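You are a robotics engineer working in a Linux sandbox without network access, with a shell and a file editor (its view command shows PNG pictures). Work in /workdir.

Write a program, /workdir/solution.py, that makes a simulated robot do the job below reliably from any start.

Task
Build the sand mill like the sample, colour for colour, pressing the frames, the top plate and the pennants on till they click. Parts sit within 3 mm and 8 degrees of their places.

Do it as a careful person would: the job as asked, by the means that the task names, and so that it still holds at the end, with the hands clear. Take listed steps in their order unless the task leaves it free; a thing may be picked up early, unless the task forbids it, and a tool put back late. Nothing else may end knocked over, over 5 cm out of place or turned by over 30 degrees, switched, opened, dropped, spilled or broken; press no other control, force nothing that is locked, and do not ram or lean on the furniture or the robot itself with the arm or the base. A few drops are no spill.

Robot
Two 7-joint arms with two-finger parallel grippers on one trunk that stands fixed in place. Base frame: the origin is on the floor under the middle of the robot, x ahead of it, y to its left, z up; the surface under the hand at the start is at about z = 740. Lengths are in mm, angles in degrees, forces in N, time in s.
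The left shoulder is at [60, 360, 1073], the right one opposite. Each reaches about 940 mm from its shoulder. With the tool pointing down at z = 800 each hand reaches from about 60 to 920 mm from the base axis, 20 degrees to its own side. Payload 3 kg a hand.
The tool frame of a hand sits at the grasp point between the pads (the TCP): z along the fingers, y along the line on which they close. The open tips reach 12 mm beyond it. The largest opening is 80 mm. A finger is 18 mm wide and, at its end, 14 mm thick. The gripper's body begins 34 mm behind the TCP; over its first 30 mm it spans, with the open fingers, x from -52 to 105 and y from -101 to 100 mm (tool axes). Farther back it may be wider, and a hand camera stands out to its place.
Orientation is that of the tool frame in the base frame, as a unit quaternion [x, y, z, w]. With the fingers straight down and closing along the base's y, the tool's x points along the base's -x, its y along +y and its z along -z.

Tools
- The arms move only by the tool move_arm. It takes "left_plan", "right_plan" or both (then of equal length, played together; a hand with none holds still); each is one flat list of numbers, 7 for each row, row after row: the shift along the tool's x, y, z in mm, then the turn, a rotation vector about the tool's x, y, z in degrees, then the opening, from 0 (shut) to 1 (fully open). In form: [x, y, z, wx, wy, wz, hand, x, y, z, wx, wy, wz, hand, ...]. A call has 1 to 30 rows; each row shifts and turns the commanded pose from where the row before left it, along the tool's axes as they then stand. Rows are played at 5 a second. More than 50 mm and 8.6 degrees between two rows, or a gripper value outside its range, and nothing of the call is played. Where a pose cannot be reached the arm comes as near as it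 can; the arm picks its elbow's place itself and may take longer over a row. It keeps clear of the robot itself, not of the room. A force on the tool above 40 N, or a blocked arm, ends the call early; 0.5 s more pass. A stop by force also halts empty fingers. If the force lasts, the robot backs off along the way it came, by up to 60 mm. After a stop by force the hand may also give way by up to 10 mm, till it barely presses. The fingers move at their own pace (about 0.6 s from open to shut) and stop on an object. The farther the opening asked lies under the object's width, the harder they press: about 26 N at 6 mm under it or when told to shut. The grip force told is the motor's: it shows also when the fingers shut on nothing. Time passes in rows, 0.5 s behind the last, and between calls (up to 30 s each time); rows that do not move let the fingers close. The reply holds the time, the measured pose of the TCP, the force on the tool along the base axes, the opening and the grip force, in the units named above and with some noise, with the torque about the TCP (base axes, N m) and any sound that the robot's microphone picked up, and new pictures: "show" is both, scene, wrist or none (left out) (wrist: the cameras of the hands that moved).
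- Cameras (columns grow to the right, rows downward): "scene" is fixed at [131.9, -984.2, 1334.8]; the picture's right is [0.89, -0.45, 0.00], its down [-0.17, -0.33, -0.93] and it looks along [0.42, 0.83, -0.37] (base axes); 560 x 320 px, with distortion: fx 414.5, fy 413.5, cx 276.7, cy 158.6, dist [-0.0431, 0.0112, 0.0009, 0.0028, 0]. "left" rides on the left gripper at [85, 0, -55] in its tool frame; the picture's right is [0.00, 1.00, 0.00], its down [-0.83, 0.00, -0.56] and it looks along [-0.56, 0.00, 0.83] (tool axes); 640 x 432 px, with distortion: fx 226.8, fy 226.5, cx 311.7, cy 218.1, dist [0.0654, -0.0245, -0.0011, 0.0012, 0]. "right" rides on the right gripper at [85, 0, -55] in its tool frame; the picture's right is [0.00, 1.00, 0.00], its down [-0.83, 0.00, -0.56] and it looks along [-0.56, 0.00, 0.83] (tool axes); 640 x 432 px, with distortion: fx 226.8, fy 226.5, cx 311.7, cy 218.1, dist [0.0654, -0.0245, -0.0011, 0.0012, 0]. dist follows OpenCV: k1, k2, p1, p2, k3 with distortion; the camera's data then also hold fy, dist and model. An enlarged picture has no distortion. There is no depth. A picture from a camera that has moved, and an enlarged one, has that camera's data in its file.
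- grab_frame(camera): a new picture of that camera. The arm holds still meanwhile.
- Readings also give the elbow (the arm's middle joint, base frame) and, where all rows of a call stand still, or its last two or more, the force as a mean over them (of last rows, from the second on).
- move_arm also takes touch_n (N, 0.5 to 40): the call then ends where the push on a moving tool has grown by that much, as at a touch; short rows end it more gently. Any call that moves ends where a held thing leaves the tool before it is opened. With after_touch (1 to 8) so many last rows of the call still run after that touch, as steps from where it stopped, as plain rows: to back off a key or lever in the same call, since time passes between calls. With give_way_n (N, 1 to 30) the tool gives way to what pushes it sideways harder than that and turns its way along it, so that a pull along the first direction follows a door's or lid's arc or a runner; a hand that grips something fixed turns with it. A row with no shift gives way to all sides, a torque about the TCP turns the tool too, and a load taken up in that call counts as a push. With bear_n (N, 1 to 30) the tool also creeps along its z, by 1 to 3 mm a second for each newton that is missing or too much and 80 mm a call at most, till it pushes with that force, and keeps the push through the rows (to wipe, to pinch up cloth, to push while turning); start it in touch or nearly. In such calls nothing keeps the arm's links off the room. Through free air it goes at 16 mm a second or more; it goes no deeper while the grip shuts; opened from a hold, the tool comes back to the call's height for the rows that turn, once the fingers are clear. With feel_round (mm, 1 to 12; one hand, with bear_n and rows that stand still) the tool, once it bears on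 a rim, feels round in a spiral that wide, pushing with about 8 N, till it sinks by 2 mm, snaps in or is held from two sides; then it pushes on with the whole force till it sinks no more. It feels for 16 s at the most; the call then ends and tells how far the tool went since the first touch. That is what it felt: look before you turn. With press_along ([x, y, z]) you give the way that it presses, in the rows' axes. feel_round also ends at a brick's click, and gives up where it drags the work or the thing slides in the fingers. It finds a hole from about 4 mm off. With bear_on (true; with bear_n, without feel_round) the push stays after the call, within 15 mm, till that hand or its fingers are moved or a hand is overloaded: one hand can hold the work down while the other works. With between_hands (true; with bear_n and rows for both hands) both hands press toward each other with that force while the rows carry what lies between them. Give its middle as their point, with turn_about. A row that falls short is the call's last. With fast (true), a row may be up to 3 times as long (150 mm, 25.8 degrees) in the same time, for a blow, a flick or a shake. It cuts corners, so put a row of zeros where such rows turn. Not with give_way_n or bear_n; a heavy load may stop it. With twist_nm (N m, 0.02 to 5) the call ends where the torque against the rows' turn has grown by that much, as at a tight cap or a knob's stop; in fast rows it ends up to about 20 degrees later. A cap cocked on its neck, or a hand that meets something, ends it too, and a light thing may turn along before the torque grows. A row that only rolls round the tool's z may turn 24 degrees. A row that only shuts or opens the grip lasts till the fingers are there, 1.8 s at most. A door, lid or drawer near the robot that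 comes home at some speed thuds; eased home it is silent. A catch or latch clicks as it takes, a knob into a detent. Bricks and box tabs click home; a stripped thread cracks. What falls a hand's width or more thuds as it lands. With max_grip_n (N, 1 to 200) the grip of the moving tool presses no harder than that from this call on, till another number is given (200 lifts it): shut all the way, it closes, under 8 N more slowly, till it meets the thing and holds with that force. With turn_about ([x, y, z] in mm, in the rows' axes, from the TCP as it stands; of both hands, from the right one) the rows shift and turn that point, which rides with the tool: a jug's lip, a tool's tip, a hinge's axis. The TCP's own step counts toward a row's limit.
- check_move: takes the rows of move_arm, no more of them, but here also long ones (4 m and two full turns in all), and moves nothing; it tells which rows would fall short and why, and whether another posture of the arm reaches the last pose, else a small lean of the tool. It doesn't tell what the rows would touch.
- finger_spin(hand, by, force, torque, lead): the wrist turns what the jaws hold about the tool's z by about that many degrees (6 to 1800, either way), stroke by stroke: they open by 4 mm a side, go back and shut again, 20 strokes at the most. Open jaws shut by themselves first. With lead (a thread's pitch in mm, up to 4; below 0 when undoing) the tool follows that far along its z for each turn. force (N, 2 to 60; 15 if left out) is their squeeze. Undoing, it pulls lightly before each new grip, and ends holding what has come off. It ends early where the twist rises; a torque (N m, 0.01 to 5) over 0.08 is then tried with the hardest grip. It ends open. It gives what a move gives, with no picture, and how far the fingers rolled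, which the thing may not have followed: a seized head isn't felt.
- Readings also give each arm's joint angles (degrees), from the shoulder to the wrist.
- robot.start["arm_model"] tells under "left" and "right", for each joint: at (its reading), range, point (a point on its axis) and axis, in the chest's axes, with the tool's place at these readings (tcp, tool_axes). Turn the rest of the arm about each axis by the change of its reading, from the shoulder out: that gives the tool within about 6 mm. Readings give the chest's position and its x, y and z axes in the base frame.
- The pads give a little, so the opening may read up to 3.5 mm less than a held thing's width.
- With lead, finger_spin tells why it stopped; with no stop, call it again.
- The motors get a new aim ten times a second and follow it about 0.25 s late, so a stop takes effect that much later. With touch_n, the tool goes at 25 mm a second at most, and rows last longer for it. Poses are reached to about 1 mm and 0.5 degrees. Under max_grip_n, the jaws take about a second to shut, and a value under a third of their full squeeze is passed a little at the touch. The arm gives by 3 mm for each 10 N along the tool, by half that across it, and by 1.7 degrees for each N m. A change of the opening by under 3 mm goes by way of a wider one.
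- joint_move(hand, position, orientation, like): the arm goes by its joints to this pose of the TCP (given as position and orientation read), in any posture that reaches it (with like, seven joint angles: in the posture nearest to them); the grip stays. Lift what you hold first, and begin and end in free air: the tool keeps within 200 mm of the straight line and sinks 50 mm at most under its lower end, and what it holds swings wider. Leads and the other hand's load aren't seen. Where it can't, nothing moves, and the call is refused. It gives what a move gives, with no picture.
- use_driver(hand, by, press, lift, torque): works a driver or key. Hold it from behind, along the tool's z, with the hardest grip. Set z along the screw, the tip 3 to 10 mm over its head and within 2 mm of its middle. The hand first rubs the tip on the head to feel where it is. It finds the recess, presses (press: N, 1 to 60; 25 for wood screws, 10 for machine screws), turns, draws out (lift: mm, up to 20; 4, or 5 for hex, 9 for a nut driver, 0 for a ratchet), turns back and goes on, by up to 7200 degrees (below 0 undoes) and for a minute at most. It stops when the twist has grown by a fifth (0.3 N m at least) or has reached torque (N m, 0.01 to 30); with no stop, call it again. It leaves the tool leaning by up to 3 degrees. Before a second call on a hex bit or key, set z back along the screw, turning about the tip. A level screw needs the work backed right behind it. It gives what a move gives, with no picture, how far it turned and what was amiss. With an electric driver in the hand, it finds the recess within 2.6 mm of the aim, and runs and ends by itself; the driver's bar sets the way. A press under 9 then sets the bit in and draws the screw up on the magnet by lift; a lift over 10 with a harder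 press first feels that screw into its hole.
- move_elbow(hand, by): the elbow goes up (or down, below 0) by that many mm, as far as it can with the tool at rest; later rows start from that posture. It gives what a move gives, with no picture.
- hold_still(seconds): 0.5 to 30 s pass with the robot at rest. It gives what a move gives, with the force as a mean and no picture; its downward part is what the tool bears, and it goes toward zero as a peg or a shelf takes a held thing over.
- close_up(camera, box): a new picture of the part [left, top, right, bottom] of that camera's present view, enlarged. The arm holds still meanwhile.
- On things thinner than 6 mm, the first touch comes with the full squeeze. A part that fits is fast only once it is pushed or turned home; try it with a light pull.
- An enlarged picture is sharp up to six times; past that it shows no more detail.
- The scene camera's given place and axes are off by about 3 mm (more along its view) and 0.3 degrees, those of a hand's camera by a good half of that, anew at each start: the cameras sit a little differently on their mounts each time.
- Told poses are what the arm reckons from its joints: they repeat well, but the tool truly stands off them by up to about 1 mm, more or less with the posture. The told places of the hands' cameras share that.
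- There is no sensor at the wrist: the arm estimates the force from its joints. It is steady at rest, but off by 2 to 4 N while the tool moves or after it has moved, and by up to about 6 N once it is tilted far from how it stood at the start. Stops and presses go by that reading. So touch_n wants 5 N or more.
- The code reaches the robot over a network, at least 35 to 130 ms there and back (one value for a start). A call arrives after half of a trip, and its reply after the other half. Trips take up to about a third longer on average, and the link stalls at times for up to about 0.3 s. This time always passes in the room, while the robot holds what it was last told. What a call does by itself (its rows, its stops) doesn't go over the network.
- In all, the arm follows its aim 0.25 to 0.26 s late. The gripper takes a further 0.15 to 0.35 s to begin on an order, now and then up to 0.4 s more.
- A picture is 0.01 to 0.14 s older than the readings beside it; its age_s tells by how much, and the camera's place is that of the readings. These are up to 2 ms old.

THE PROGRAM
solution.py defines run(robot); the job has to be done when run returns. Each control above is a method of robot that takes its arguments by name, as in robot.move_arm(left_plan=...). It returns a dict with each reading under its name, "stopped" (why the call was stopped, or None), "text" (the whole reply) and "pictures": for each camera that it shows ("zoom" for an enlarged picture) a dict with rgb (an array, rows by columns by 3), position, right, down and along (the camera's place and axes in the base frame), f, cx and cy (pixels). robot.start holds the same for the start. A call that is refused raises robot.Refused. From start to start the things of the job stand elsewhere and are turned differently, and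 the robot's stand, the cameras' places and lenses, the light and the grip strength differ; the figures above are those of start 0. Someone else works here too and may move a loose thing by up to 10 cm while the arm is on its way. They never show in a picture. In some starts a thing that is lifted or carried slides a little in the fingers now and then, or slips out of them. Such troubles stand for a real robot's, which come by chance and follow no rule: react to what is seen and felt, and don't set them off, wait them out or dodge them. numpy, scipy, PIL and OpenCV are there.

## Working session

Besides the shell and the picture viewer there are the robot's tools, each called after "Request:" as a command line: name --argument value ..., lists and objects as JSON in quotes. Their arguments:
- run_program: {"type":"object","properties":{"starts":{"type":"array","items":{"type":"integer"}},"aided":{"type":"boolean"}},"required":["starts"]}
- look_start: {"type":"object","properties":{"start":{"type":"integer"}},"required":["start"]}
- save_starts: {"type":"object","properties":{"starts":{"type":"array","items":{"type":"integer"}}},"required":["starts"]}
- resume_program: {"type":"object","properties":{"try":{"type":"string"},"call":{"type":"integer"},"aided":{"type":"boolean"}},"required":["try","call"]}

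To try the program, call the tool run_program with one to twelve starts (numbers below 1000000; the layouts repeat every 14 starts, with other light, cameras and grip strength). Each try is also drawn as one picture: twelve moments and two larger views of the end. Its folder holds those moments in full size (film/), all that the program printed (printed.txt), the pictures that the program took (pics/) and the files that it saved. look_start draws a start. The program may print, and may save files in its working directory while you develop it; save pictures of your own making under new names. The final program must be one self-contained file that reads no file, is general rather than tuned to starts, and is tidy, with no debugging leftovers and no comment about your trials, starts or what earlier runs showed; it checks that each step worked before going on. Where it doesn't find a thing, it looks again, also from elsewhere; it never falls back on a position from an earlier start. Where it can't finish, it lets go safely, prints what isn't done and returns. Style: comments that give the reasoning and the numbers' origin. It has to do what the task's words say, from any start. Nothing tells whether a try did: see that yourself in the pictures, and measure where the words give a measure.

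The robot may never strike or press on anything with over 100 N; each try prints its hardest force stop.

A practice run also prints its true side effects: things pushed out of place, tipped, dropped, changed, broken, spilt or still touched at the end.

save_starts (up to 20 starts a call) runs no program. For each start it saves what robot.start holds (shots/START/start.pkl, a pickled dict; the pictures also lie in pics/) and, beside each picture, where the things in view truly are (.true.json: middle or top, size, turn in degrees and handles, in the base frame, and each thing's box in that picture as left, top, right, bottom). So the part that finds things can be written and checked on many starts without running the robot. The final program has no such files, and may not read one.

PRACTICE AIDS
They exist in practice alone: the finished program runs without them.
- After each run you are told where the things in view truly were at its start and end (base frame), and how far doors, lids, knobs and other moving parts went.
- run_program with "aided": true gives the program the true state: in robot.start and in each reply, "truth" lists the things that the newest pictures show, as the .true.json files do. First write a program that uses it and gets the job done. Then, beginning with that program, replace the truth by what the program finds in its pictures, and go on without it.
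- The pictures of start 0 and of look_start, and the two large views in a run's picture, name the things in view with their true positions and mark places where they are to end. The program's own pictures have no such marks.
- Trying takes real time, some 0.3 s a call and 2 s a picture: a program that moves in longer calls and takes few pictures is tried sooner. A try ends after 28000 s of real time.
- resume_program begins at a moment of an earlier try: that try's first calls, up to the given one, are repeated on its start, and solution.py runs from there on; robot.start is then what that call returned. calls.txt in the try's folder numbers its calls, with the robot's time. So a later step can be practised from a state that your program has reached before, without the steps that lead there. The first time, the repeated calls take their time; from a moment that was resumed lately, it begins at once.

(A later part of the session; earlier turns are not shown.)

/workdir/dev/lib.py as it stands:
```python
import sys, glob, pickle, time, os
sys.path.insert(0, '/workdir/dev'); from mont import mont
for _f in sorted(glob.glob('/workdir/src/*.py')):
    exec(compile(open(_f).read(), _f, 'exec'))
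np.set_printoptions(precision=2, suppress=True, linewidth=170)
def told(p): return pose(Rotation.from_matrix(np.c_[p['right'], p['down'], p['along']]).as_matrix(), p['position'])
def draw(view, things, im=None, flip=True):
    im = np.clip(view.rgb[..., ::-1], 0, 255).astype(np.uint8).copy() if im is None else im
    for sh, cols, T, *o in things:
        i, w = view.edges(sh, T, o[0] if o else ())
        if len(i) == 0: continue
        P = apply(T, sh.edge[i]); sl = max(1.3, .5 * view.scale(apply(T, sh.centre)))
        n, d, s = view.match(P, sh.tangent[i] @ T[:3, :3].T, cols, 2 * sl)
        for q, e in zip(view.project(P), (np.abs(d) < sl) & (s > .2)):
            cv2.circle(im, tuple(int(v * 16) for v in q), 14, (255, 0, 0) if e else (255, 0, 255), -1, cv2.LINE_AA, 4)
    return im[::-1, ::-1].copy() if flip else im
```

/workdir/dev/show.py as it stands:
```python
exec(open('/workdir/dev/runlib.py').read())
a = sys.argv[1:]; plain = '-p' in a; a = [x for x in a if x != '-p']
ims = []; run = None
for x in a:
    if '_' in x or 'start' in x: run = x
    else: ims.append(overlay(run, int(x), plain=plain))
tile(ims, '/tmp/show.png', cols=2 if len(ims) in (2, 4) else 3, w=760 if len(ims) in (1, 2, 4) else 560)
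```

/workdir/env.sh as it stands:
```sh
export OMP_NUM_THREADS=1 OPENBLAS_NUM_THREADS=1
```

```bash
cd /workdir && cat src/c_vision.py src/d_find.py
```

```text
# ----------------------------------------------------------------------------------------------
# Seeing
# ----------------------------------------------------------------------------------------------

# Hue, its spread and the least saturation of the toy's plastics.  The table's wood lies between
# orange and yellow, but is duller than both.
PLASTICS = dict(red=(1, 12, 0.45), orange=(22, 9, 0.55), yellow=(46, 11, 0.58), green=(131, 20, 0.3),
                teal=(172, 14, 0.3), blue=(218, 16, 0.3), purple=(272, 22, 0.3), pink=(336, 13, 0.3))

# How far a fit may stray from its guess: along x, y, z, then round them.
FREE = (20, 20, 20, 30, 30, 30)


def ramp(x, low, high):
    return np.clip((x - low) / (high - low), 0, 1)


def sample(image, pixels):
    pixels = np.asarray(pixels, np.float32)
    return cv2.remap(image, pixels[..., 0], pixels[..., 1], cv2.INTER_LINEAR)


def smooth(image, sigma):
    small = cv2.resize(image, None, fx=0.25, fy=0.25, interpolation=cv2.INTER_AREA)
    return cv2.resize(cv2.GaussianBlur(small, (0, 0), sigma / 4), image.shape[1::-1])


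class View:
    """A picture without distortion, with the pose of its camera."""

    def __init__(self, picture, camera, gains=1.0, hand=()):
        self.camera, self.eye = camera, camera[:3, 3]
        self.hand = list(hand)                       # (shape, pose) of the fingers in the picture
        self.focal, self.middle = picture['f'], np.array([picture['cx'], picture['cy']])
        self.rgb = cv2.GaussianBlur((picture['rgb'] * gains).astype(np.float32), (0, 0), 0.9)
        self.size = np.array(self.rgb.shape[1::-1])
        even = np.sqrt(self.rgb + 8)                 # the root evens out grain in light and shade
        self.slopes = [cv2.Sobel(even, -1, 1, 0), cv2.Sobel(even, -1, 0, 1)]
        self.grain = max(0.25, float(np.median(norm(self.slopes[0][::4, ::4]))))
        self.tints = {}

    def project(self, points):
        c = (points - self.eye) @ self.camera[:3, :3]
        return c[..., :2] / np.maximum(c[..., 2:], 5) * self.focal + self.middle

    def ray(self, pixel):
        return unit(self.camera[:3, :3] @ np.r_[(pixel - self.middle) / self.focal, 1])

    def on_level(self, pixel, z):
        ray = self.ray(pixel)
        return self.eye + ray * (z - self.eye[2]) / min(ray[2], -0.05)

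    def scale(self, point):
        """Pixels to the mm at that point."""
        return self.focal / np.maximum((point - self.eye) @ self.camera[:3, 2], 20)

    def inside(self, pixels, border=3):
        return ((pixels > border) & (pixels < self.size - 1 - border)).all(axis=-1)

    def tint(self, colours):
        """How much each pixel looks like one of the colours, from 0 to 1."""
        if colours not in self.tints:
            hue, saturation, value = cv2.split(cv2.cvtColor(self.rgb / 255, cv2.COLOR_RGB2HSV))
            maps = []
            for colour in colours:
                if colour == 'white':
                    maps.append(ramp(saturation, 0.32, 0.2) * ramp(value, 0.12, 0.2))
                elif colour == 'black':
                    maps.append(ramp(value, 0.5, 0.3))
                else:
                    middle, spread, least = PLASTICS[colour]
                    maps.append(ramp(np.abs(wrap(hue - middle)), spread + 2, spread - 2)
                                * ramp(saturation, least - 0.06, least + 0.06))
            self.tints[colours] = np.max(maps, axis=0).astype(np.float32)
        return self.tints[colours]

    def strength(self, slope):
        """Edge strength from 0 to 1; it saturates so that faint white edges count, too."""
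        slope = np.maximum(slope - self.grain, 0)
        return slope / (slope + 2 * self.grain)

    def in_sight(self, points, others):
        """Which points are in the picture and not behind the fingers, the other things or the board."""
        seen = self.inside(self.project(points))
        rays = unit(points - self.eye)
        board = [(BOARDS, shift(0, 0, -2.5))] * bool(np.any(points[:, 2] < -2.5))
        for shape, T in self.hand + list(others) + board:
            offset = apply(T, shape.centre) - self.eye
            near = seen & (offset @ offset - (rays @ offset) ** 2 < shape.radius ** 2)
            if near.any():
                back = inv(T)
                seen[near] = ~hidden(apply(back, points[near]), apply(back, self.eye),
                                     shape.triangles, slack=2.0)
        return seen

    def outline(self, things):
        """Mask of the pixels that these (shape, pose) pairs cover."""
        mask = np.zeros(self.rgb.shape[:2], np.uint8)
        for shape, T in things:
            corners = np.clip(self.project(apply(T, shape.triangles)), -5000, 5000)
            for triangle in np.round(corners * 4).astype(np.int32):
                cv2.fillConvexPoly(mask, triangle, 1, shift=2)
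        return mask

    def edges(self, shape, T, others=()):
        """The shape's edge samples that can be seen, and their weights: creases are often faint."""
        index, contour = shape.edges_seen(apply(inv(T), self.eye))
        seen = self.in_sight(apply(T, shape.edge[index]), others)
        return index[seen], (shape.length[index] * np.where(contour, 1, 0.5))[seen]

    def match(self, points, tangents, colours, reach):
        """Looks up to `reach` pixels across each model edge for the picture's edge.

        Gives the direction of the search, the offset found (pixels) and the edge's strength.
        """
        pixels = self.project(points)
        along = unit(self.project(points + 0.1 * tangents) - pixels).astype(np.float32)
        across = along[:, ::-1] * np.float32([1, -1])
        steps = np.arange(-int(reach) - 1, int(reach) + 2)
        line = pixels[:, None] + steps[:, None] * across[:, None]
        dx, dy = (sample(s, line) for s in self.slopes)
        slope, askew = (norm(dx * d[:, :1, None] + dy * d[:, 1:, None]) for d in (across, along))
        before, peak, after = slope[:, :-2], slope[:, 1:-1], slope[:, 2:]
        beside = across[:, None] * max(2.5, 1.5 * self.scale(points[0]))   # rims shine; look past them
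        tint = np.max([sample(self.tint(colours), line[:, 1:-1] + k * beside) for k in (-1, 0, 1)], 0)
        strength = (self.strength(peak - askew[:, 1:-1]) * (peak >= before) * (peak > after)
                    * (0.2 + 0.8 * tint))
        best = np.arange(len(points)), np.argmax(strength * np.exp(-(steps[1:-1] / reach) ** 2), 1)
        bend = np.minimum((before - 2 * peak + after)[best], -1e-6)
        return across, steps[1:-1][best[1]] + (before - after)[best] / bend / 2, strength[best]


def fit(view, shape, colours, guess, others=(), freedom=FREE, reaches=(5, 4, 3, 2, 1.2, 0.8, 0.6)):
    """Moves the shape till its edges lie on those of the picture, looking ever less far (mm)."""
    T, strayed = guess, np.zeros(6)
    prior = np.diag(1 / np.square(np.r_[freedom[:3], np.radians(freedom[3:])]))
    for count, reach in enumerate(reaches):
        if count % 2 == 0:
            index, weight = view.edges(shape, T, others)
        if len(index) < 5:
            break
        points, centre = apply(T, shape.edge[index]), apply(T, shape.centre)
        scale = view.scale(centre)
        reach = max(reach, 2.5 / scale)
        across, offset, strength = view.match(points, shape.tangent[index] @ T[:3, :3].T, colours,
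                                              reach * scale)
        moved = view.project(points + 0.01 * np.eye(3)[:, None]) - view.project(points)
        by_shift = np.einsum('kij,ij->ik', moved, across) / 0.01 / scale
        J, offset, step = np.c_[by_shift, np.cross(points - centre, by_shift)], offset / scale, np.zeros(6)
        for _ in range(5):
            # An edge is good to about 0.15 mm over each 10 mm of its length: a weight of 4 to the mm.
            w = 4 * weight * strength / (1 + (3 * (offset - J @ step) / reach) ** 2) ** 2
            step = np.linalg.solve(J.T @ (J * w[:, None]) + prior, J.T @ (w * offset) - prior @ strayed)
        strayed += step
        T = shift(step[:3]) @ about(centre, pose(rotation_by(step[3:]))) @ T
    return T


def edges_shown(view, shape, colours, T, index):
    """How clearly the picture shows each of these edge samples, from 0 to 1."""
    slack = max(1.3, 0.5 * view.scale(apply(T, shape.centre)))
    _, offset, strength = view.match(apply(T, shape.edge[index]), shape.tangent[index] @ T[:3, :3].T,
                                     colours, 2 * slack)
    return ramp(strength, 0.1, 0.45) * np.exp(-(offset / slack) ** 4)


def support(view, shape, colours, T, others=()):
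    """The share of the shape's visible edges that the picture shows, or None if few are visible."""
    index, weight = view.edges(shape, T, others)
    if weight.sum() < 25:
        return None
    return float(np.average(edges_shown(view, shape, colours, T, index), weights=weight))


def direction_maps(view, colours, low, cell, cells):
    """Coarse maps of where the picture has an edge in each of eight directions, then of the colour.

    The maps begin at the pixel `low` and have `cells` cells a side, each `cell` pixels wide.
    """
    fine = min(3, int(np.ceil(cell)))
    steps = (np.arange(cells * fine) - (fine - 1) / 2) * cell / fine
    grid = low + np.stack(np.meshgrid(steps, steps), axis=-1)
    dx, dy = (sample(s, grid) for s in view.slopes)
    tint = sample(view.tint(colours), grid)
    xx, yy, xy = (dx * dx).sum(2), (dy * dy).sum(2), (dx * dy).sum(2)
    spread = np.ones((2 * fine + 1,) * 2, np.uint8)
    strength = view.strength(np.sqrt(xx + yy) - view.grain) * cv2.dilate(tint, spread)
    direction = np.arctan2(2 * xy, xx - yy) / 2
    maps = [cv2.dilate(strength * np.cos(direction - k * np.pi / 8) ** 8, spread) for k in range(8)]
    maps = np.array([cv2.GaussianBlur(cv2.resize(m, (cells, cells), interpolation=cv2.INTER_AREA),
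                                      (0, 0), 0.7) for m in maps + [tint]])
    maps[:8] -= 0.5 * maps[:8].mean(axis=0)          # clutter has edges in every direction
    return maps


def sweep(view, shape, colours, near, rotations, reach):
    """Slides the shape, in each rotation, up to `reach` mm round a point; the best poses first."""
    scale = view.scale(near)
    cell = scale * max(1.2, shape.radius / 26)
    window = 2 * int(reach * scale / cell) + 1
    cells = window + int(3.2 * shape.radius * scale / cell)
    low = view.project(near) - cell * (cells // 2)
    windows = np.lib.stride_tricks.sliding_window_view(
        direction_maps(view, colours, low, cell, cells), (window, window), axis=(1, 2))

    def corner(pixels):
        column, row = np.clip(np.round((pixels - low) / cell) - window // 2, 0, cells - window).T
        return row.astype(int), column.astype(int)

    found = []
    for rotation in rotations:
        T = pose(rotation, near - rotation @ shape.centre)
        index, weight = shape.sketch(apply(inv(T), view.eye))
        points = apply(T, shape.edge[index])
        pixels = view.project(points)
        along = view.project(points + shape.tangent[index] @ rotation.T) - pixels
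        direction = np.round(np.arctan2(along[:, 0], -along[:, 1]) * 8 / np.pi).astype(int) % 8
        weight = weight * np.minimum(1, norm(along) / scale)
        score = np.tensordot(weight, windows[(direction, *corner(pixels))], 1) / weight.sum() ** 0.75
        body = view.project(apply(T, shape.points[::len(shape.points) // 30]))
        score *= windows[(8, *corner(body))].mean(axis=0)
        best = np.unravel_index(score.argmax(), score.shape)
        found.append((score[best], T, (np.array(best[::-1]) - window // 2) * cell))
    found.sort(key=lambda entry: -entry[0])
    ray, pixel = unit(near - view.eye), view.project(near)
    return [about(view.eye, swing(ray, view.ray(pixel + moved))) @ T
            for score, T, moved in found[:20] if score > max(0.4, 0.7 * found[0][0])]


# ----------------------------------------------------------------------------------------------
# Finding the parts
# ----------------------------------------------------------------------------------------------

RESTING = (20, 20, 0.7, 15, 15, 30)                  # freedoms of a thing that lies on the floor,
STANDING = (20, 20, 0.3, 0.05, 0.05, 30)             # that stands flat on it
ROLLING = (20, 20, 0.3, 0.5, 0.5, 30)                # and of a wheel with its axle level
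UNMOVED = (0.25, 0.25, 0.25, 0.3, 0.3, 3)            # of a thing that is thought to be where it was
UPRIGHT = [(0,), (15, 30)]                           # tilts to look for, in groups
TOPPLED = [(45, 60, 75, 90, 105), (120, 135, 150, 165, 180)]
SURE, LIKELY = 0.6, 0.4      # likeness: a part in its true pose gets 0.6 to 0.9, another part under 0.3


def first(pair):
    return pair[0]


def attitudes(kind, tilts):
    """Rotations, some 15 degrees apart, of a part whose z axis is tilted by these angles."""
    if kind is WHEEL:                                # it rolls, so there the axle's slope counts
        return [(turn(Z, yaw) @ turn(Y, tilt) @ turn(X, roll))[:3, :3] for tilt in tilts if tilt <= 90
                for yaw in range(0, 360 if tilt else 180, 12) for roll in (0, 20, 40)]
    spins = [0] if kind.axis is not None else range(0, 360 // len(kind.likes),
                                                     24 if kind is PENNANT else 10)
    rotations = []
    for tilt in tilts:
        for way in np.linspace(0, 360, max(1, round(30 * np.sin(np.radians(tilt)))), endpoint=False):
            lean = turn(turn(Z, way)[:3, 0], tilt)
            rotations += [(lean @ turn(Z, spin))[:3, :3] for spin in spins]
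    return rotations


def alike(kind, T, reference):
    """Of the poses in which the part looks the same as in T, the one nearest to the reference."""
    options = [T @ L for L in kind.likes]
    if kind.axis is not None:
        axis = reference[:3, :3] @ kind.axis
        options = [pose((swing(axis, P[:3, :3] @ kind.axis) @ reference)[:3, :3], T[:3, 3])
                   for P in options]
    return min(options, key=lambda P: norm(turn_between(reference, P)))


def close_to(kind, A, B, distance, degrees):
    apart = norm(apply(A, kind.shape.centre) - apply(B, kind.shape.centre))
    return apart < distance and norm(turn_between(alike(kind, A, B), B)) < degrees


def gap_below(kind, T):
    """How far the part is above the board or the table (below zero: sunk into them)."""
    points = apply(T, kind.shape.points)
    return float((points[:, 2] - floor_z(points, -2)).min())


def lean_of(kind, T):
    return abs(90 - angle(T[:3, 0], Z)) if kind is WHEEL else angle(T[:3, 2], Z)


def levelled(kind, T):
    """The part turned upright about its middle; a wheel, till its axle is level."""
    axis, level = (T[:3, 0], unit(T[:3, 0] * (1, 1, 0))) if kind is WHEEL else (T[:3, 2], Z)
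    return about(apply(T, kind.shape.centre), swing(axis, level)) @ T


def landed(kind, T, eye):
    """The part slid along the line of sight till it rests on the floor."""
    ray = unit(apply(T, kind.shape.centre) - eye)
    low, high = -90, 90
    for _ in range(10):
        middle = (low + high) / 2
        low, high = (middle, high) if gap_below(kind, shift(middle * ray) @ T) > 0 else (low, middle)
    return shift(low * ray) @ T


def colours_shown(view, kind, colours, T, others):
    """Whether each of the part's colours is where it belongs, from 0 to 1.  A flag often glares."""
    points, score = apply(T, kind.shape.points), 1.0
    seen = view.in_sight(points, [*others, (kind.shape, T)] if kind is PENNANT else others)
    for k, colour in enumerate(colours):
        pixels = view.project(points[seen & (kind.paint == k)])
        if len(pixels):
            tint = cv2.dilate(view.tint((colour,)), np.ones((3, 3), np.uint8))
            score *= ramp(sample(tint, pixels[None]).mean(), 0.1, 0.4 if k else 0.75)
        else:
            score *= 0.3
    return score


def likeness(view, kind, colours, T, others=()):
    """How well a part in this pose explains the picture, from 0 to 1.

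    Its edges and its colours must be there, and there should be no other strong edges within its
    outline, nor more of its colour right outside.
    """
    shape = kind.shape
    score = support(view, shape, colours, T, others)
    if not score:
        return 0.0
    score *= colours_shown(view, kind, colours, T, others)
    centre = apply(T, shape.centre)
    rim = np.ones((2 * int(max(2, view.scale(centre))) + 1,) * 2, np.uint8)
    offsets = [(thing, apply(thing[1], thing[0].centre) - view.eye) for thing in list(others)]
    nearby = [(thing, offset) for thing, offset in offsets
              if norm(np.cross(unit(centre - view.eye), offset)) < thing[0].radius + shape.radius]
    in_front = [thing for thing, offset in nearby if norm(offset) < norm(centre - view.eye)]
    mask = view.outline([(shape, T)])
    within = mask > cv2.dilate(view.outline(view.hand + in_front), rim)
    known = mask | view.outline(view.hand + [thing for thing, _ in nearby])
    around = cv2.dilate(mask, rim, iterations=3) > cv2.dilate(known, rim)
    if 'white' not in colours and around.any():
        score *= 1 - min(1, 2 * view.tint(colours)[around].mean())
    drawn = np.zeros_like(mask)
    index = shape.edges_seen(apply(inv(T), view.eye))[0]
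    half = shape.tangent[index] * shape.length[index, None] / 2
    lines = view.project(apply(T, np.stack([shape.edge[index] - half, shape.edge[index] + half], 1)))
    cv2.polylines(drawn, np.round(lines).astype(np.int32), False, 1, len(rim) + 1)
    strong = view.strength(np.hypot(*(norm(s[within]) for s in view.slopes))) ** 4
    stray = strong[drawn[within] == 0].sum() / (strong.sum() + 0.03 * within.sum() + 1)
    return float(score * (1 - 0.7 * stray))


def shows_all_round(view, shape, colours, T, others):
    """The straight edges of the board can pass for a side or two of a white part, but not for all."""
    index, weight = view.edges(shape, T, others)
    if weight.sum() < 0.6 * view.edges(shape, T)[1].sum():
        return False
    shown, pixels = edges_shown(view, shape, colours, T, index), view.project(apply(T, shape.edge[index]))
    thirds = [np.argsort(side * pixels @ way[:2])[:len(index) // 3] for way in all_round(45) for side in SIDES]
    return all(np.average(shown[k], weights=weight[k]) > 0.45 for k in thirds)


def best_fits(view, shape, colours, guesses, others, *bounds):
    fits = [fit(view, shape, colours, T, others, *bounds) for T in guesses]
    return sorted(fits, key=lambda T: -(support(view, shape, colours, T, others) or 0))


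def refine(view, kind, colours, guess, others, *bounds):
    """Fits a part.  Seen edge-on, a flag's two faces pass for each other, so it is also tried that much turned."""
    T = fit(view, kind.shape, colours, guess, others, *bounds)
    if kind is not PENNANT:
        return T
    options = []
    for spin in (0, -6, 6):
        P = fit(view, kind.shape, colours, T @ turn(Z, spin), others, UNMOVED, (0.8, 0.6))
        score = (support(view, kind.shape, colours, P, others) or 0) * colours_shown(view, kind, colours, P, others)
        options.append((score - 0.02 * bool(spin), P))
    return max(options, key=first)[1]


def fit_seated(view, kind, colours, T, others):
    """Fits a part in its seat, where its height is known.  A pennant may have turned, a wheel rolled."""
    if kind is PENNANT:
        return refine(view, kind, colours, T, others, (1, 1, 0.3, 0.5, 0.5, 10))
    guesses = [T @ turn(X, roll) for roll in ((0, 15, 30, 45) if kind is WHEEL else (0,))]
    return best_fits(view, kind.shape, colours, guesses, others, (5, 5, 0.7, 5, 5, 5))[0]


def settle(view, kind, colours, T, others):
    """Refines a loose part's pose.  One picture tells little of distance and tilt, so poses in
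    which it rests on the floor, or even stands flat, are tried as well and are favoured."""
    fine = (2, 1.2, 0.8, 0.6, 0.6)
    resting = refine(view, kind, colours, landed(kind, T, view.eye), others, RESTING, fine)
    options = [(-0.06, refine(view, kind, colours, T, others, FREE, fine)), (0, resting)]
    if lean_of(kind, resting) < 15:
        flat = landed(kind, levelled(kind, resting), view.eye)
        options.append((0.04, refine(view, kind, colours, flat, others,
                                     ROLLING if kind is WHEEL else STANDING, (3, *fine))))
    return max(((likeness(view, kind, colours, P, others) + favour
                 + 0.03 * min(0, gap_below(kind, P) + 4), P) for favour, P in options), key=first)


def recognise(view, kind, colours, near, others, tilts, reach):
    """The likeness and the best pose of such a part near this point."""
    best = (0.0, None)
    for group in tilts:
        guesses = sweep(view, kind.shape, colours, near, attitudes(kind, group), reach)
        tried = []
        for T in best_fits(view, kind.shape, colours, guesses[:3 + 2 * len(group)], ()):
            if len(tried) < 2 and not any(close_to(kind, T, U, 4, 10) for U in tried):
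                tried.append(T)
                best = max(best, settle(view, kind, colours, T, others), key=first)
    return best


def spots(view, colour, others):
    """Points where the picture shows a colour that no known thing accounts for; the plainest first."""
    scale = view.scale(view.on_level(view.size / 2, 0))
    cue = view.tint((colour,)).copy()
    if colour == 'white':                            # white plastic is only a little brighter than the board
        grey = view.rgb.min(axis=2)
        board = view.outline([(BOARDS, pose())]) > 0
        plain = np.float32(board & (cue > 0.5))
        for _ in range(3):
            usual = smooth(grey * plain, 30 * scale) / (smooth(plain, 30 * scale) + 1e-6)
            plain *= np.abs(grey - usual) < 0.12 * usual
        cue[board] *= ramp(grey / (usual + 1), 1.08, 1.2)[board]
        cue *= view.outline([(TABLE_TOP, pose())])
    rim = np.ones((2 * int(2.5 * scale) + 1,) * 2, np.uint8)
    cue[cv2.dilate(view.outline(view.hand + list(others)), rim) > 0] = 0
    cue = smooth(cue, 13 * scale)[::4, ::4]
    rows, columns = np.nonzero((cue == cv2.dilate(cue, np.ones((7, 7)))) & (cue > 0.01))
    order = np.argsort(-cue[rows, columns])
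    return [view.on_level(4.0 * np.array([columns[k], rows[k]]), 15) for k in order]


def on_table(point):
    return (point[:2] > TABLE[0] - 20).all() and point[1] < TABLE[1, 1] + 50
```

```bash
cd /workdir && cat src/g_bench.py
```

```text
# ----------------------------------------------------------------------------------------------
# Knowing where everything is
# ----------------------------------------------------------------------------------------------

BOARD_LEVEL = 740 - TABLE_Z                          # in the base frame: the board lies on the table
# Places to look from: position of the TCP, yaw and lean.  The first three show the whole board,
# the others look round and over the mill.
LOOKOUTS = [((-190, -108, 285), 90, 8), ((0, -115, 285), 90, 10), ((190, -108, 285), 90, 8),
            ((-170, 20, 230), 40, 10), ((60, -90, 300), 100, 15), ((-60, -150, 200), 90, 0),
            ((230, -130, 200), 90, 0), ((-230, -130, 200), 90, 0)]
BEFORE_MILL = ((-5, -130, 290), 90, 30)


class Part:
    def __init__(self, kind, colours, base=None, seat=(0, 0, 0)):
        self.kind, self.colours = kind, tuple(colours.split())
        self.base, self.seat = base, shift(seat)     # the part that it goes on, and where on it
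        self.pose = None                             # None while it is unknown or in a hand
        self.last_seen = np.zeros(3)
        self.done = False                            # whether it is in its seat,
        self.pressed = False                         # and has clicked there if it is of a kind that does
        self.shifts = 0                              # how often it has been set aside
        self.troubles = collections.Counter()

    def __str__(self):
        return f'{self.colours[-1]} {self.kind.name}'

    @property
    def finished(self):
        return self.done and (self.pressed or not self.kind.clicks)

    @property
    def given_up(self):
        return max(self.troubles.values(), default=0) >= 4 or sum(self.troubles.values()) + self.shifts >= 16

    @property
    def thing(self):
        return self.kind.shape, self.pose

    @property
    def looks(self):
        return self.kind.shape, self.colours, self.pose

    @property
    def design(self):
        """Its place on a foot that stands at the origin."""
        return self.base.design @ self.seat if self.base else pose()

    @property
    def place(self):
        return (self.base.pose if self.base.done else self.base.place) @ self.seat


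def mill_parts():
    """The foot, then the parts in an order in which each can still be lowered into its place."""
    foot = base = Part(FOOT, 'teal')
    parts = [foot, Part(PAN, 'white', foot, (TOWER_X, 0, 4.4)), Part(PAIL, 'purple', foot, (RING_X, 0, 4.4))]
    seat = (TOWER_X, 0, FOOT_TOP)
    for frame_colour, wheel_colour in (('blue', 'yellow'), ('red', 'pink'), ('green', 'orange')):
        base, seat = Part(FRAME, frame_colour, base, seat), (0, 0, FRAME_HEIGHT)
        parts += [base, Part(WHEEL, wheel_colour, base, (0, 0, AXLE_Z))]
    plate = Part(PLATE, 'white', base, seat)
    hopper = Part(HOPPER, 'yellow', plate, (0, 0, 1))
    return (parts + [plate, hopper, Part(SIEVE, 'green', hopper, (0, 0, 33.2))]
            + [Part(PENNANT, 'white red', plate, (44 * a, 0, 10)) for a in (1, -1)])


class Bench:
    """The two arms and what is known of the things before them.  One arm works at a time."""

    def __init__(self, robot):
        self.arms = [Arm(robot, side, shift(0, 0, BOARD_LEVEL)) for side in ('left', 'right')]
        self.arm = None
        self.foot, *self.parts = mill_parts()
        self.sample = [(p.kind.shape, shift(SAMPLE_AT) @ p.design) for p in (self.foot, *self.parts)]
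        self.load = None                             # the part in the hand, and its pose in the tool frame
        self.held = None

    def things(self, *but):
        return FIXTURES + self.sample + [p.thing for p in (self.foot, *self.parts)
                                         if p.pose is not None and p not in but]

    def loose(self):
        return [p for p in self.parts if not p.done and p.pose is not None]

    def top(self):
        """The highest part so far on the tower's axis."""
        return [p for p in (self.foot, *self.parts) if p.done and p.kind not in (PAN, PAIL, WHEEL, PENNANT)][-1]

    def travel(self, goal):
        """Takes the empty hand to the goal, or a loaded one to a safe height over it."""
        arm, relief, load = self.arm, Relief(self.things()), ()
        if self.load:
            load = room_for(self.load.kind, self.held)
            goal = relief.above(goal, load)
        route = relief.route(arm, arm.tool, goal, arm.opening, load)
        if arm.flipped and (route is None or arm.short_at(route) is not None):
            if route:
                arm.play(between(arm.aim, route[0], 20, 8))
            arm.unwind()
            route = relief.route(arm, arm.tool, goal, arm.opening, load)
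        if route is None:
            raise Trouble('no free way')
        arm.follow(route, 30 if self.load else 45)

    def use(self, arm):
        if self.arm not in (None, arm):
            self.travel(self.arm.rest)
        self.arm = arm

    def find_foot(self):
        """Sets the work frame on the bare foot; the sample's foot is too built over to pass for it."""
        for arm in self.arms:
            arm.calibrate()
        for yaw in (None, 0, 35, -35):
            finds = [(0, None)]
            for arm in self.arms:
                if yaw is not None:
                    arm.go(hand_pose(arm.rest[:3, 3], yaw, 15))
                wide = arm.look(apply(arm.tool @ CAMERA, [(-200, -200, 100), (200, 200, 100)]))
                for spot in spots(wide, 'teal', [])[:3]:
                    view = arm.look_at(FOOT.shape, shift(spot - FOOT.shape.centre), 45)
                    finds.append(recognise(view, FOOT, self.foot.colours, spot, [], [(0,)], 60))
            score, found = max(finds, key=first)
            if score > LIKELY:
                self.centre_on(found)
                self.foot.done = True
                for arm in self.arms:
                    arm.go(arm.rest)
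                    arm.balance()
                return
        raise Trouble('the foot of the mill was not found')

    def centre_on(self, foot):
        for arm in self.arms:
            arm.work = arm.work @ shift(*foot[:2, 3], 0) @ turn(Z, heading(foot[:3, 0]))
            arm.aim = arm.tool
        self.foot.pose = pose()

    def go_to_lookout(self, lookout):
        position, yaw, lean = lookout
        for back in (0, 30, 60, 90):
            T = hand_pose(position - back * Y, yaw, lean + back / 10)
            cost, arm = min(((arm.posture(T[None])[0][0] + (arm is not self.arm), arm)
                             for arm in self.arms), key=first)
            if cost < 3.5:
                break
        self.use(arm)
        arm.opening = WIDEST
        self.travel(T)

    def strip(self, x):
        """A picture of the table's whole depth, round this x."""
        return self.arm.look([(x + 130 * a, y, z) for a in SIDES for y, z in ((-180, -12), (180, 60))])

    def survey(self):
        """Measures the foot once more from nearer by, reads the sample and finds the loose parts."""
        self.go_to_lookout(LOOKOUTS[1])
        view = self.arm.look_at(FOOT.shape, pose(), 15)
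        score, found = recognise(view, FOOT, self.foot.colours, FOOT.shape.centre, [], [(0,)], 15)
        if score > LIKELY:
            self.centre_on(found)
        for k in (1, 0, 2) if self.arm is self.arms[0] else (1, 2, 0):
            x = LOOKOUTS[k][0][0]
            self.go_to_lookout(LOOKOUTS[k])
            if k == 2:
                self.read_sample()
            self.scan(x)

    def read_sample(self):
        """Gives the frames and the wheels their order by the colours seen on the sample."""
        view = self.arm.look(np.add(SAMPLE_AT, [(-80, -40, 0), (80, 40, PLATE_Z), (80, -40, PLATE_Z)]))
        for kind in (FRAME, WHEEL):
            parts = [p for p in self.parts if p.kind is kind]
            looks = [(p.colours, p.pose, p.last_seen) for p in parts]
            shown = np.zeros((3, 3))
            for level, part in enumerate(parts):
                points = apply(shift(SAMPLE_AT) @ part.design, kind.shape.points[::3])
                pixels = view.project(points[view.in_sight(points, self.sample)])
                if len(pixels):
                    shown[level] = [sample(view.tint(look[0]), pixels[None]).mean() for look in looks]
            order = max(itertools.permutations(range(3)), key=lambda o: shown[range(3), o].sum())
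            for part, k in zip(parts, order):
                part.colours, part.pose, part.last_seen = looks[k]

    def identify(self, view, parts, near, reach):
        """Which of these parts is near this point?  Toppled poses are tried only if others fail."""
        best = (0, None, None)
        for groups in (UPRIGHT, TOPPLED):
            if best[0] < SURE:
                for part in {p.kind: p for p in parts[::-1]}.values():
                    found = recognise(view, part.kind, part.colours, near, self.things(part), groups, reach)
                    best = max(best, (*found, part), key=first)
        return best

    def try_spot(self, view, parts, spot):
        """Takes the pose of whichever of these parts a close look shows to be at the spot."""
        score, T, part = self.identify(view, parts, spot, 35)
        if score < 0.2:
            return
        close = self.arm.look_at(part.kind.shape, T, 14)
        score, T, part = self.identify(close, parts if score < SURE else [part], apply(T, part.kind.shape.centre), 12)
        if score < LIKELY or apply(T, part.kind.shape.centre)[1] < TABLE[0, 1]:
            return
        known = any(p.kind is part.kind and p.pose is not None and close_to(p.kind, p.pose, T, 10, 181)
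                    for p in self.parts)
        if not known and ('white' not in part.colours
                          or shows_all_round(close, part.kind.shape, part.colours, T, self.things(part))):
            part.pose, part.last_seen = T, T[:3, 3]

    def scan(self, x):
        """On a strip of the table, forgets the parts that have gone and looks for all missing ones."""
        view = self.strip(x)
        for part in self.loose():
            if abs(part.pose[0, 3] - x) < 120:
                score = support(view, *part.looks, self.things(part))
                if score is not None and score < LIKELY:
                    self.measure(part)
        for colour in [*PLASTICS, 'white']:
            tried = []
            while len(tried) < 5:
                missing = [p for p in self.parts if p.pose is None and colour in p.colours]
                fresh = [s for s in (spots(view, colour, self.things()) if missing else [])
                         if on_table(s) and abs(s[0] - x) < 150 and all(norm(s - t) > 25 for t in tried)]
                if not fresh:
                    break
                tried.append(fresh[0])
                self.try_spot(view, missing, fresh[0])

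    def look_on_mill(self, part):
        top = self.top()
        spot = np.array([TOWER_X, 0, apply(top.pose, top.kind.shape.hull)[:, 2].max() + 10])
        self.go_to_lookout((spot + (0, -50, 80), 90, 10))
        self.try_spot(self.arm.look_at(FRAME.shape, shift(spot - FRAME.shape.centre), 40), [part], spot)

    def look_from(self, lookout):
        with contextlib.suppress(Trouble):
            self.go_to_lookout(lookout)
            self.scan(lookout[0][0] + 200 * np.cos(np.radians(lookout[1])))

    def look_round(self, part):
        """Looks over the whole board again, first where this part was; others may have moved, too."""
        for lookout in sorted(LOOKOUTS[:3], key=lambda l: abs(l[0][0] - part.last_seen[0])):
            self.look_from(lookout)

    def search(self, part):
        """Looks for a part that the look round the board has not shown: on the mill, then from elsewhere."""
        with contextlib.suppress(Trouble):
            self.look_on_mill(part)
        for lookout in LOOKOUTS[3:] + LOOKOUTS[:3]:
            if part.pose is None:
                self.look_from(lookout)
        if part.pose is None:
            raise Trouble('it was not found')

    def measure(self, part):
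        """Takes a loose part's pose afresh from close by; forgets it if the part is not there."""
        kind, others = part.kind, self.things(part)
        view = self.arm.look_at(*part.thing, 10)
        score, T = settle(view, kind, part.colours, fit(view, kind.shape, part.colours, part.pose, others),
                          others)
        if close_to(kind, part.pose, part.place, 5, 30):         # on its seat, its height is known
            P = fit_seated(view, kind, part.colours, part.pose, others)
            score, T = max((score, T), (likeness(view, kind, part.colours, P, others), P), key=first)
        if score < SURE:
            near = apply(part.pose, kind.shape.centre)
            score, T = max((score, T), self.identify(view, [part], near, 15)[:2], key=first)
        part.pose = T if score > LIKELY else None

    def measure_held(self):
        """Takes the pose of the part in the hand, where it may have slid or swung between the pads.

        The distance of a thin pennant is hard to see, so there a pose near the known one is favoured.
        """
        part, tool = self.load, self.arm.tool
        shape, guess = part.kind.shape, tool @ self.held
        view = self.arm.look_at(shape, guess, 6)
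        options = [(favour, refine(view, part.kind, part.colours, guess, (), freedom))
                   for favour, freedom in ((0.12 * (part.kind is PENNANT), UNMOVED), (0, (5, 5, 5, 5, 5, 5)))]
        if likeness(view, part.kind, part.colours, options[1][1]) < SURE:
            swings = [(tool @ turn(Y, a) @ turn(Z, b) @ self.held)[:3, :3]
                      for a in range(-48, 49, 6) for b in (-10, 0, 10)]
            guesses = sweep(view, shape, part.colours, apply(guess, shape.centre), swings, 18)
            options += [(-0.05, T) for T in best_fits(view, shape, part.colours, guesses[:8], ())[:1]]
        self.held = inv(tool) @ max(options, key=lambda o: o[0] + (support(view, shape, part.colours, o[1]) or 0))[1]

    def measure_base(self, base):
        """Takes the pose of the part of the mill that is to be built on."""
        others = self.things(base) + ([(self.load.kind.shape, self.arm.tool @ self.held)] if self.load else [])
        view = self.arm.look_at(*base.thing, 6)
        T = fit(view, base.kind.shape, base.colours, base.pose, others, (5, 5, 0.5, 0.05, 0.05, 3),
                (3, 2.5, 2, 1.2, 0.8, 0.6))
        if (support(view, base.kind.shape, base.colours, T, others) or 0) > LIKELY:
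            base.pose = levelled(base.kind, T)
```

```bash
cd /workdir && . ./env.sh && python3 dev/show.py 030_start31 112 120 128 129 130 132; cat dev/runlib.py; cat dev/hooks.py
```

```text
exec(open('/workdir/dev/lib.py').read())
def load(run, n):
    run = run if os.path.isdir(run) else sorted(glob.glob(f'/workdir/runs/{run}*'))[0]
    d = pickle.load(open(f'{run}/v{n:03d}.pkl', 'rb'))
    f = sorted(glob.glob(f'{run}/pics/*_zoom.png'), key=lambda s: int(os.path.basename(s).split('_')[0]))[n - 1]
    pic = dict(d['pic'], rgb=cv2.imread(f)[..., ::-1])
    v = View(pic, d['camera'], d['gains'], list(zip([FINGER, FINGER, PALM], d['hand'])))
    parts = mill_parts()
    for p, T, dn in zip(parts, d['poses'], d['done']): p.pose, p.done = T, dn
    d['parts'] = parts; d['tool'] = d['hand'][2] if d['hand'] else None
    d['loadpart'] = None if d['load'] is None else parts[1 + d['load']]
    smp = [(p.kind.shape, shift(SAMPLE_AT) @ p.design) for p in parts]
    d['things'] = lambda *but: FIXTURES + smp + [p.thing for p in parts if p.pose is not None and p not in but]
    return v, d
def overlay(run, n, nxt=True, plain=False):
    v, d = load(run, n)
    e = d
    if nxt:
        try: e = load(run, n + 1)[1]
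        except Exception: pass
    th = [(p.kind.shape, p.colours, p.pose, e['things'](p)) for p in e['parts'] if p.pose is not None and (d['load'] is None or p is not e['parts'][1 + d['load']])]
    if d['load'] is not None:
        th.append((d['loadpart'].kind.shape, d['loadpart'].colours, d['tool'] @ e['held']))
    im = draw(v, [] if plain else th)
    cv2.putText(im, f'{n}', (5, 20), 0, .7, (0, 255, 255), 2)
    return im
def tile(ims, path, cols=3, w=620):
    h = max(int(i.shape[0] * w / i.shape[1]) for i in ims); h = min(h, w)
    out = np.zeros((h * ((len(ims) + cols - 1) // cols), w * min(cols, len(ims)), 3), np.uint8)
    for k, i in enumerate(ims):
        s = min(w / i.shape[1], h / i.shape[0]); i = cv2.resize(i, None, fx=s, fy=s, interpolation=cv2.INTER_AREA)
        out[k // cols * h:k // cols * h + i.shape[0], k % cols * w:k % cols * w + i.shape[1]] = i
    cv2.imwrite(path, out)
class FakeRobot:
    Refused = Exception
    def __init__(self): self.start = pickle.load(open(sorted(glob.glob('/workdir/shots/*/start.pkl'))[0], 'rb'))
    def check_move(self, **k): return dict(text='')
def builder(d):
    b = Builder(FakeRobot())
    for p, T, dn in zip((b.foot, *b.parts), d['poses'], d['done']): p.pose, p.done = T, dn
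    for a in b.arms: a.work = d['work']
    b.load = None if d['load'] is None else b.parts[d['load']]; b.held = d['held']
    return b
def fmtt(T): return f'{T[:3, 3].round()} yaw{heading(-T[:3, 0]):.0f} pitch{np.degrees(np.arcsin(-T[2, 0])):.0f} roll{np.degrees(np.arcsin(T[2, 1])):.0f}'
def fmt(T): return 'None' if T is None else f'{T[:3, 3]} y{heading(T[:3, 0]):.1f} t{angle(T[:3, 2], Z):.1f}'


# ---- development hooks (not part of the final program) ----
import time as _time, pickle as _pickle, traceback as _tb
np.set_printoptions(precision=1, suppress=True, linewidth=200)
_S = dict(b=None, n=0, t=0, calls=0, t0=_time.process_time(), truth={})
_log = open('log.txt', 'w')
def log(*a): _log.write(f"[{_S['t']:.0f}s c{_S['calls']} p{_S['n']}] " + ' '.join(map(str, a)) + '\n'); _log.flush()
_print = print
def print(*a): log('!!', *a)
def fmt(T): return 'None' if T is None else f'{T[:3, 3]} y{heading(T[:3, 0]):.1f} t{angle(T[:3, 2], Z):.1f}'
def fmtt(T): return f'{T[:3, 3].round()} yaw{heading(-T[:3, 0]):.0f} pitch{np.degrees(np.arcsin(-T[2, 0])):.0f} roll{np.degrees(np.arcsin(T[2, 1])):.0f}'
def _wrap(cls, name):
    def deco(f):
        old = getattr(cls, name); setattr(cls, name, lambda self, *a, **k: f(old, self, *a, **k))
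    return deco
@_wrap(Arm, 'take')
def _(old, self, reply):
    old(self, reply); _S['t'] = reply.get('time_s', _S['t']); _S['calls'] += 1
    if reply.get('heard'): log('  heard', reply['heard'])
    if reply.get('stopped') or 'joint' in str([v for k, v in reply.items() if 'reach' in k]) or 'short by' in reply['text']: log('  STOP', self.side, reply['stopped'], [v for k, v in reply.items() if 'reach' in k], fmtt(self.tool), self.read('joint angles'))
    if reply.get('truth') and reply.get('pictures'): _S['truth'] = reply['truth']
    if f'{self.side}_joint angles' in reply: _Q.append((self.side, self.work, self.tool, self.read('joint angles'), self.read('elbow')))
_Q = []
@_wrap(Arm, 'short_at')
def _(old, self, poses):
    r = old(self, poses); _S['calls'] += 1
    if r is not None: log('  short at', r, 'of', len(poses), self.side, fmtt(poses[r]), 'cost', self.posture(poses[r][None])[0], 'twist %.0f' % self.twist(poses[r]), _S.get('why'))
    return r
@_wrap(View, '__init__')
def _(old, self, picture, camera, gains=1.0, hand=()):
    old(self, picture, camera, gains, hand); _S['n'] += 1; _S['view'] = self; b = _S['b']
    _pickle.dump(dict(pic={k: picture[k] for k in ('f', 'cx', 'cy')}, camera=camera, gains=gains, hand=[T for _, T in hand], work=b.arms[0].work, truth=_S['truth'],
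                      poses=[p.pose for p in (b.foot, *b.parts)], done=[p.done for p in (b.foot, *b.parts)], load=b.load and b.parts.index(b.load), held=b.held), open(f"v{_S['n']:03d}.pkl", 'wb'))
def terr(part, T):
    if T is None or not _S['truth']: return ''
    c = apply(T, part.kind.shape.centre); W = inv(_S['b'].arms[0].work)
    e = [c - apply(W, t['centre']) for t in _S['truth'] if t['name'].startswith(part.colours[-1]) and t['name'].endswith(part.kind.name)]
    return f'err{min(e, key=norm)}' if e else ''
@_wrap(Bench, 'identify')
def _(old, self, view, parts, near, reach):
    t = _time.process_time(); r = old(self, view, parts, near, reach); log('  identify', near.round(), reach, '->', r[2], '%.2f' % r[0], fmt(r[1]), terr(r[2], r[1]), '%.1fs' % (_time.process_time() - t)); return r
@_wrap(Bench, 'centre_on')
def _(old, self, foot): old(self, foot); log('foot', fmt(foot), 'mounts', *[(a.mount - CAMERA)[:3, 3] for a in self.arms])
@_wrap(Bench, 'read_sample')
def _(old, self): old(self); log('sample', *[p.colours[0] for p in self.parts[2:8]])
@_wrap(Bench, 'measure')
def _(old, self, part):
    P = part.pose; r = old(self, part); T = part.pose
    log('  measure', part, fmt(T), '' if T is None else f'moved{(T - P)[:3, 3]} s{likeness(_S["view"], part.kind, part.colours, T, self.things(part)):.2f}', terr(part, T)); return r
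@_wrap(Bench, 'measure_held')
def _(old, self):
    P = self.held; r = old(self); part = self.load; T = alike(part.kind, self.held, P)
    log('  held d', (T - P)[:3, 3], P[:3, :3] @ turn_between(P, T), 'gap', self.arm.gap, f's{likeness(_S["view"], part.kind, part.colours, self.arm.tool @ self.held):.2f}', terr(part, self.arm.tool @ T)); return r
@_wrap(Bench, 'measure_base')
def _(old, self, base):
    P = base.pose; r = old(self, base); o = self.things(base) + ([(self.load.kind.shape, self.arm.tool @ self.held)] if self.load else [])
    log('  base', base, fmt(base.pose), 'd', (base.pose - P)[:3, 3], 's%.2f' % (support(_S['view'], base.kind.shape, base.colours, base.pose, o) or -1), terr(base, base.pose)); return r
@_wrap(Builder, 'lower')
def _(old, self, kind, target):
    c = _S['calls']; r = old(self, kind, target); log('  lower', r, 'off', (self.arm.tool - target)[:3, 3], 'F', self.arm.read('ft_force'), 'calls', _S['calls'] - c); return r
@_wrap(Builder, 'carry_out')
def _(old, self, part, move):
    log('MOVE', part, 'seat' if move.seats else 'ASIDE', move.arm.side, 'cost %.1f w%.0f s%.0f' % (move.cost, move.width, move.slide), fmtt(move.pick), '->', fmtt(move.put)); return old(self, part, move)
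@_wrap(Builder, '__init__')
def _(old, self, robot): _S['b'] = self; old(self, robot)
_run = run
def run(robot):
    cm = robot.check_move
    def check(**k):
        r = cm(**k); _S['why'] = r['text'][r['text'].find('('):][:110]; return r
    try: robot.check_move = check
    except Exception: pass
    try: _run(robot)
    except Exception: log('CRASH', _tb.format_exc())
    log('END cpu %.0f' % (_time.process_time() - _S['t0'])); _pickle.dump(_Q, open('joints.pkl', 'wb'))
@_wrap(Builder, 'bear_down')
def _(old, self, part):
    c = _S['calls']; _S['trace'] = []
    try: return old(self, part)
    finally: log('  press', part, self.arm.side, fmtt(self.arm.tool), 'calls', _S['calls'] - c, *_S['trace'][-2:]); _S['trace'] = None
@_wrap(Arm, 'nudge')
def _(old, self, *v):
    old(self, *v)
    if _S.get('trace') is not None: _S['trace'].append('z%.1f/lag%.1f/F%s' % (self.tool[2, 3], (self.tool - self.aim)[2, 3], self.read('ft_force').round().astype(int)))
@_wrap(Builder, 'check')
def _(old, self, part, *a):
    global close_to
    ct = close_to
    def spy(kind, A, B, *b): log('  check', part, (apply(A, kind.shape.centre) - apply(B, kind.shape.centre)), turn_between(alike(kind, A, B), B), 's%.2f' % support(_S['view'], kind.shape, part.colours, A, self.things(part))); return ct(kind, A, B, *b)
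    close_to = spy
    try: return old(self, part, *a)
    except Trouble: log('  CHECK FAILED', part); raise
    finally: close_to = ct
```

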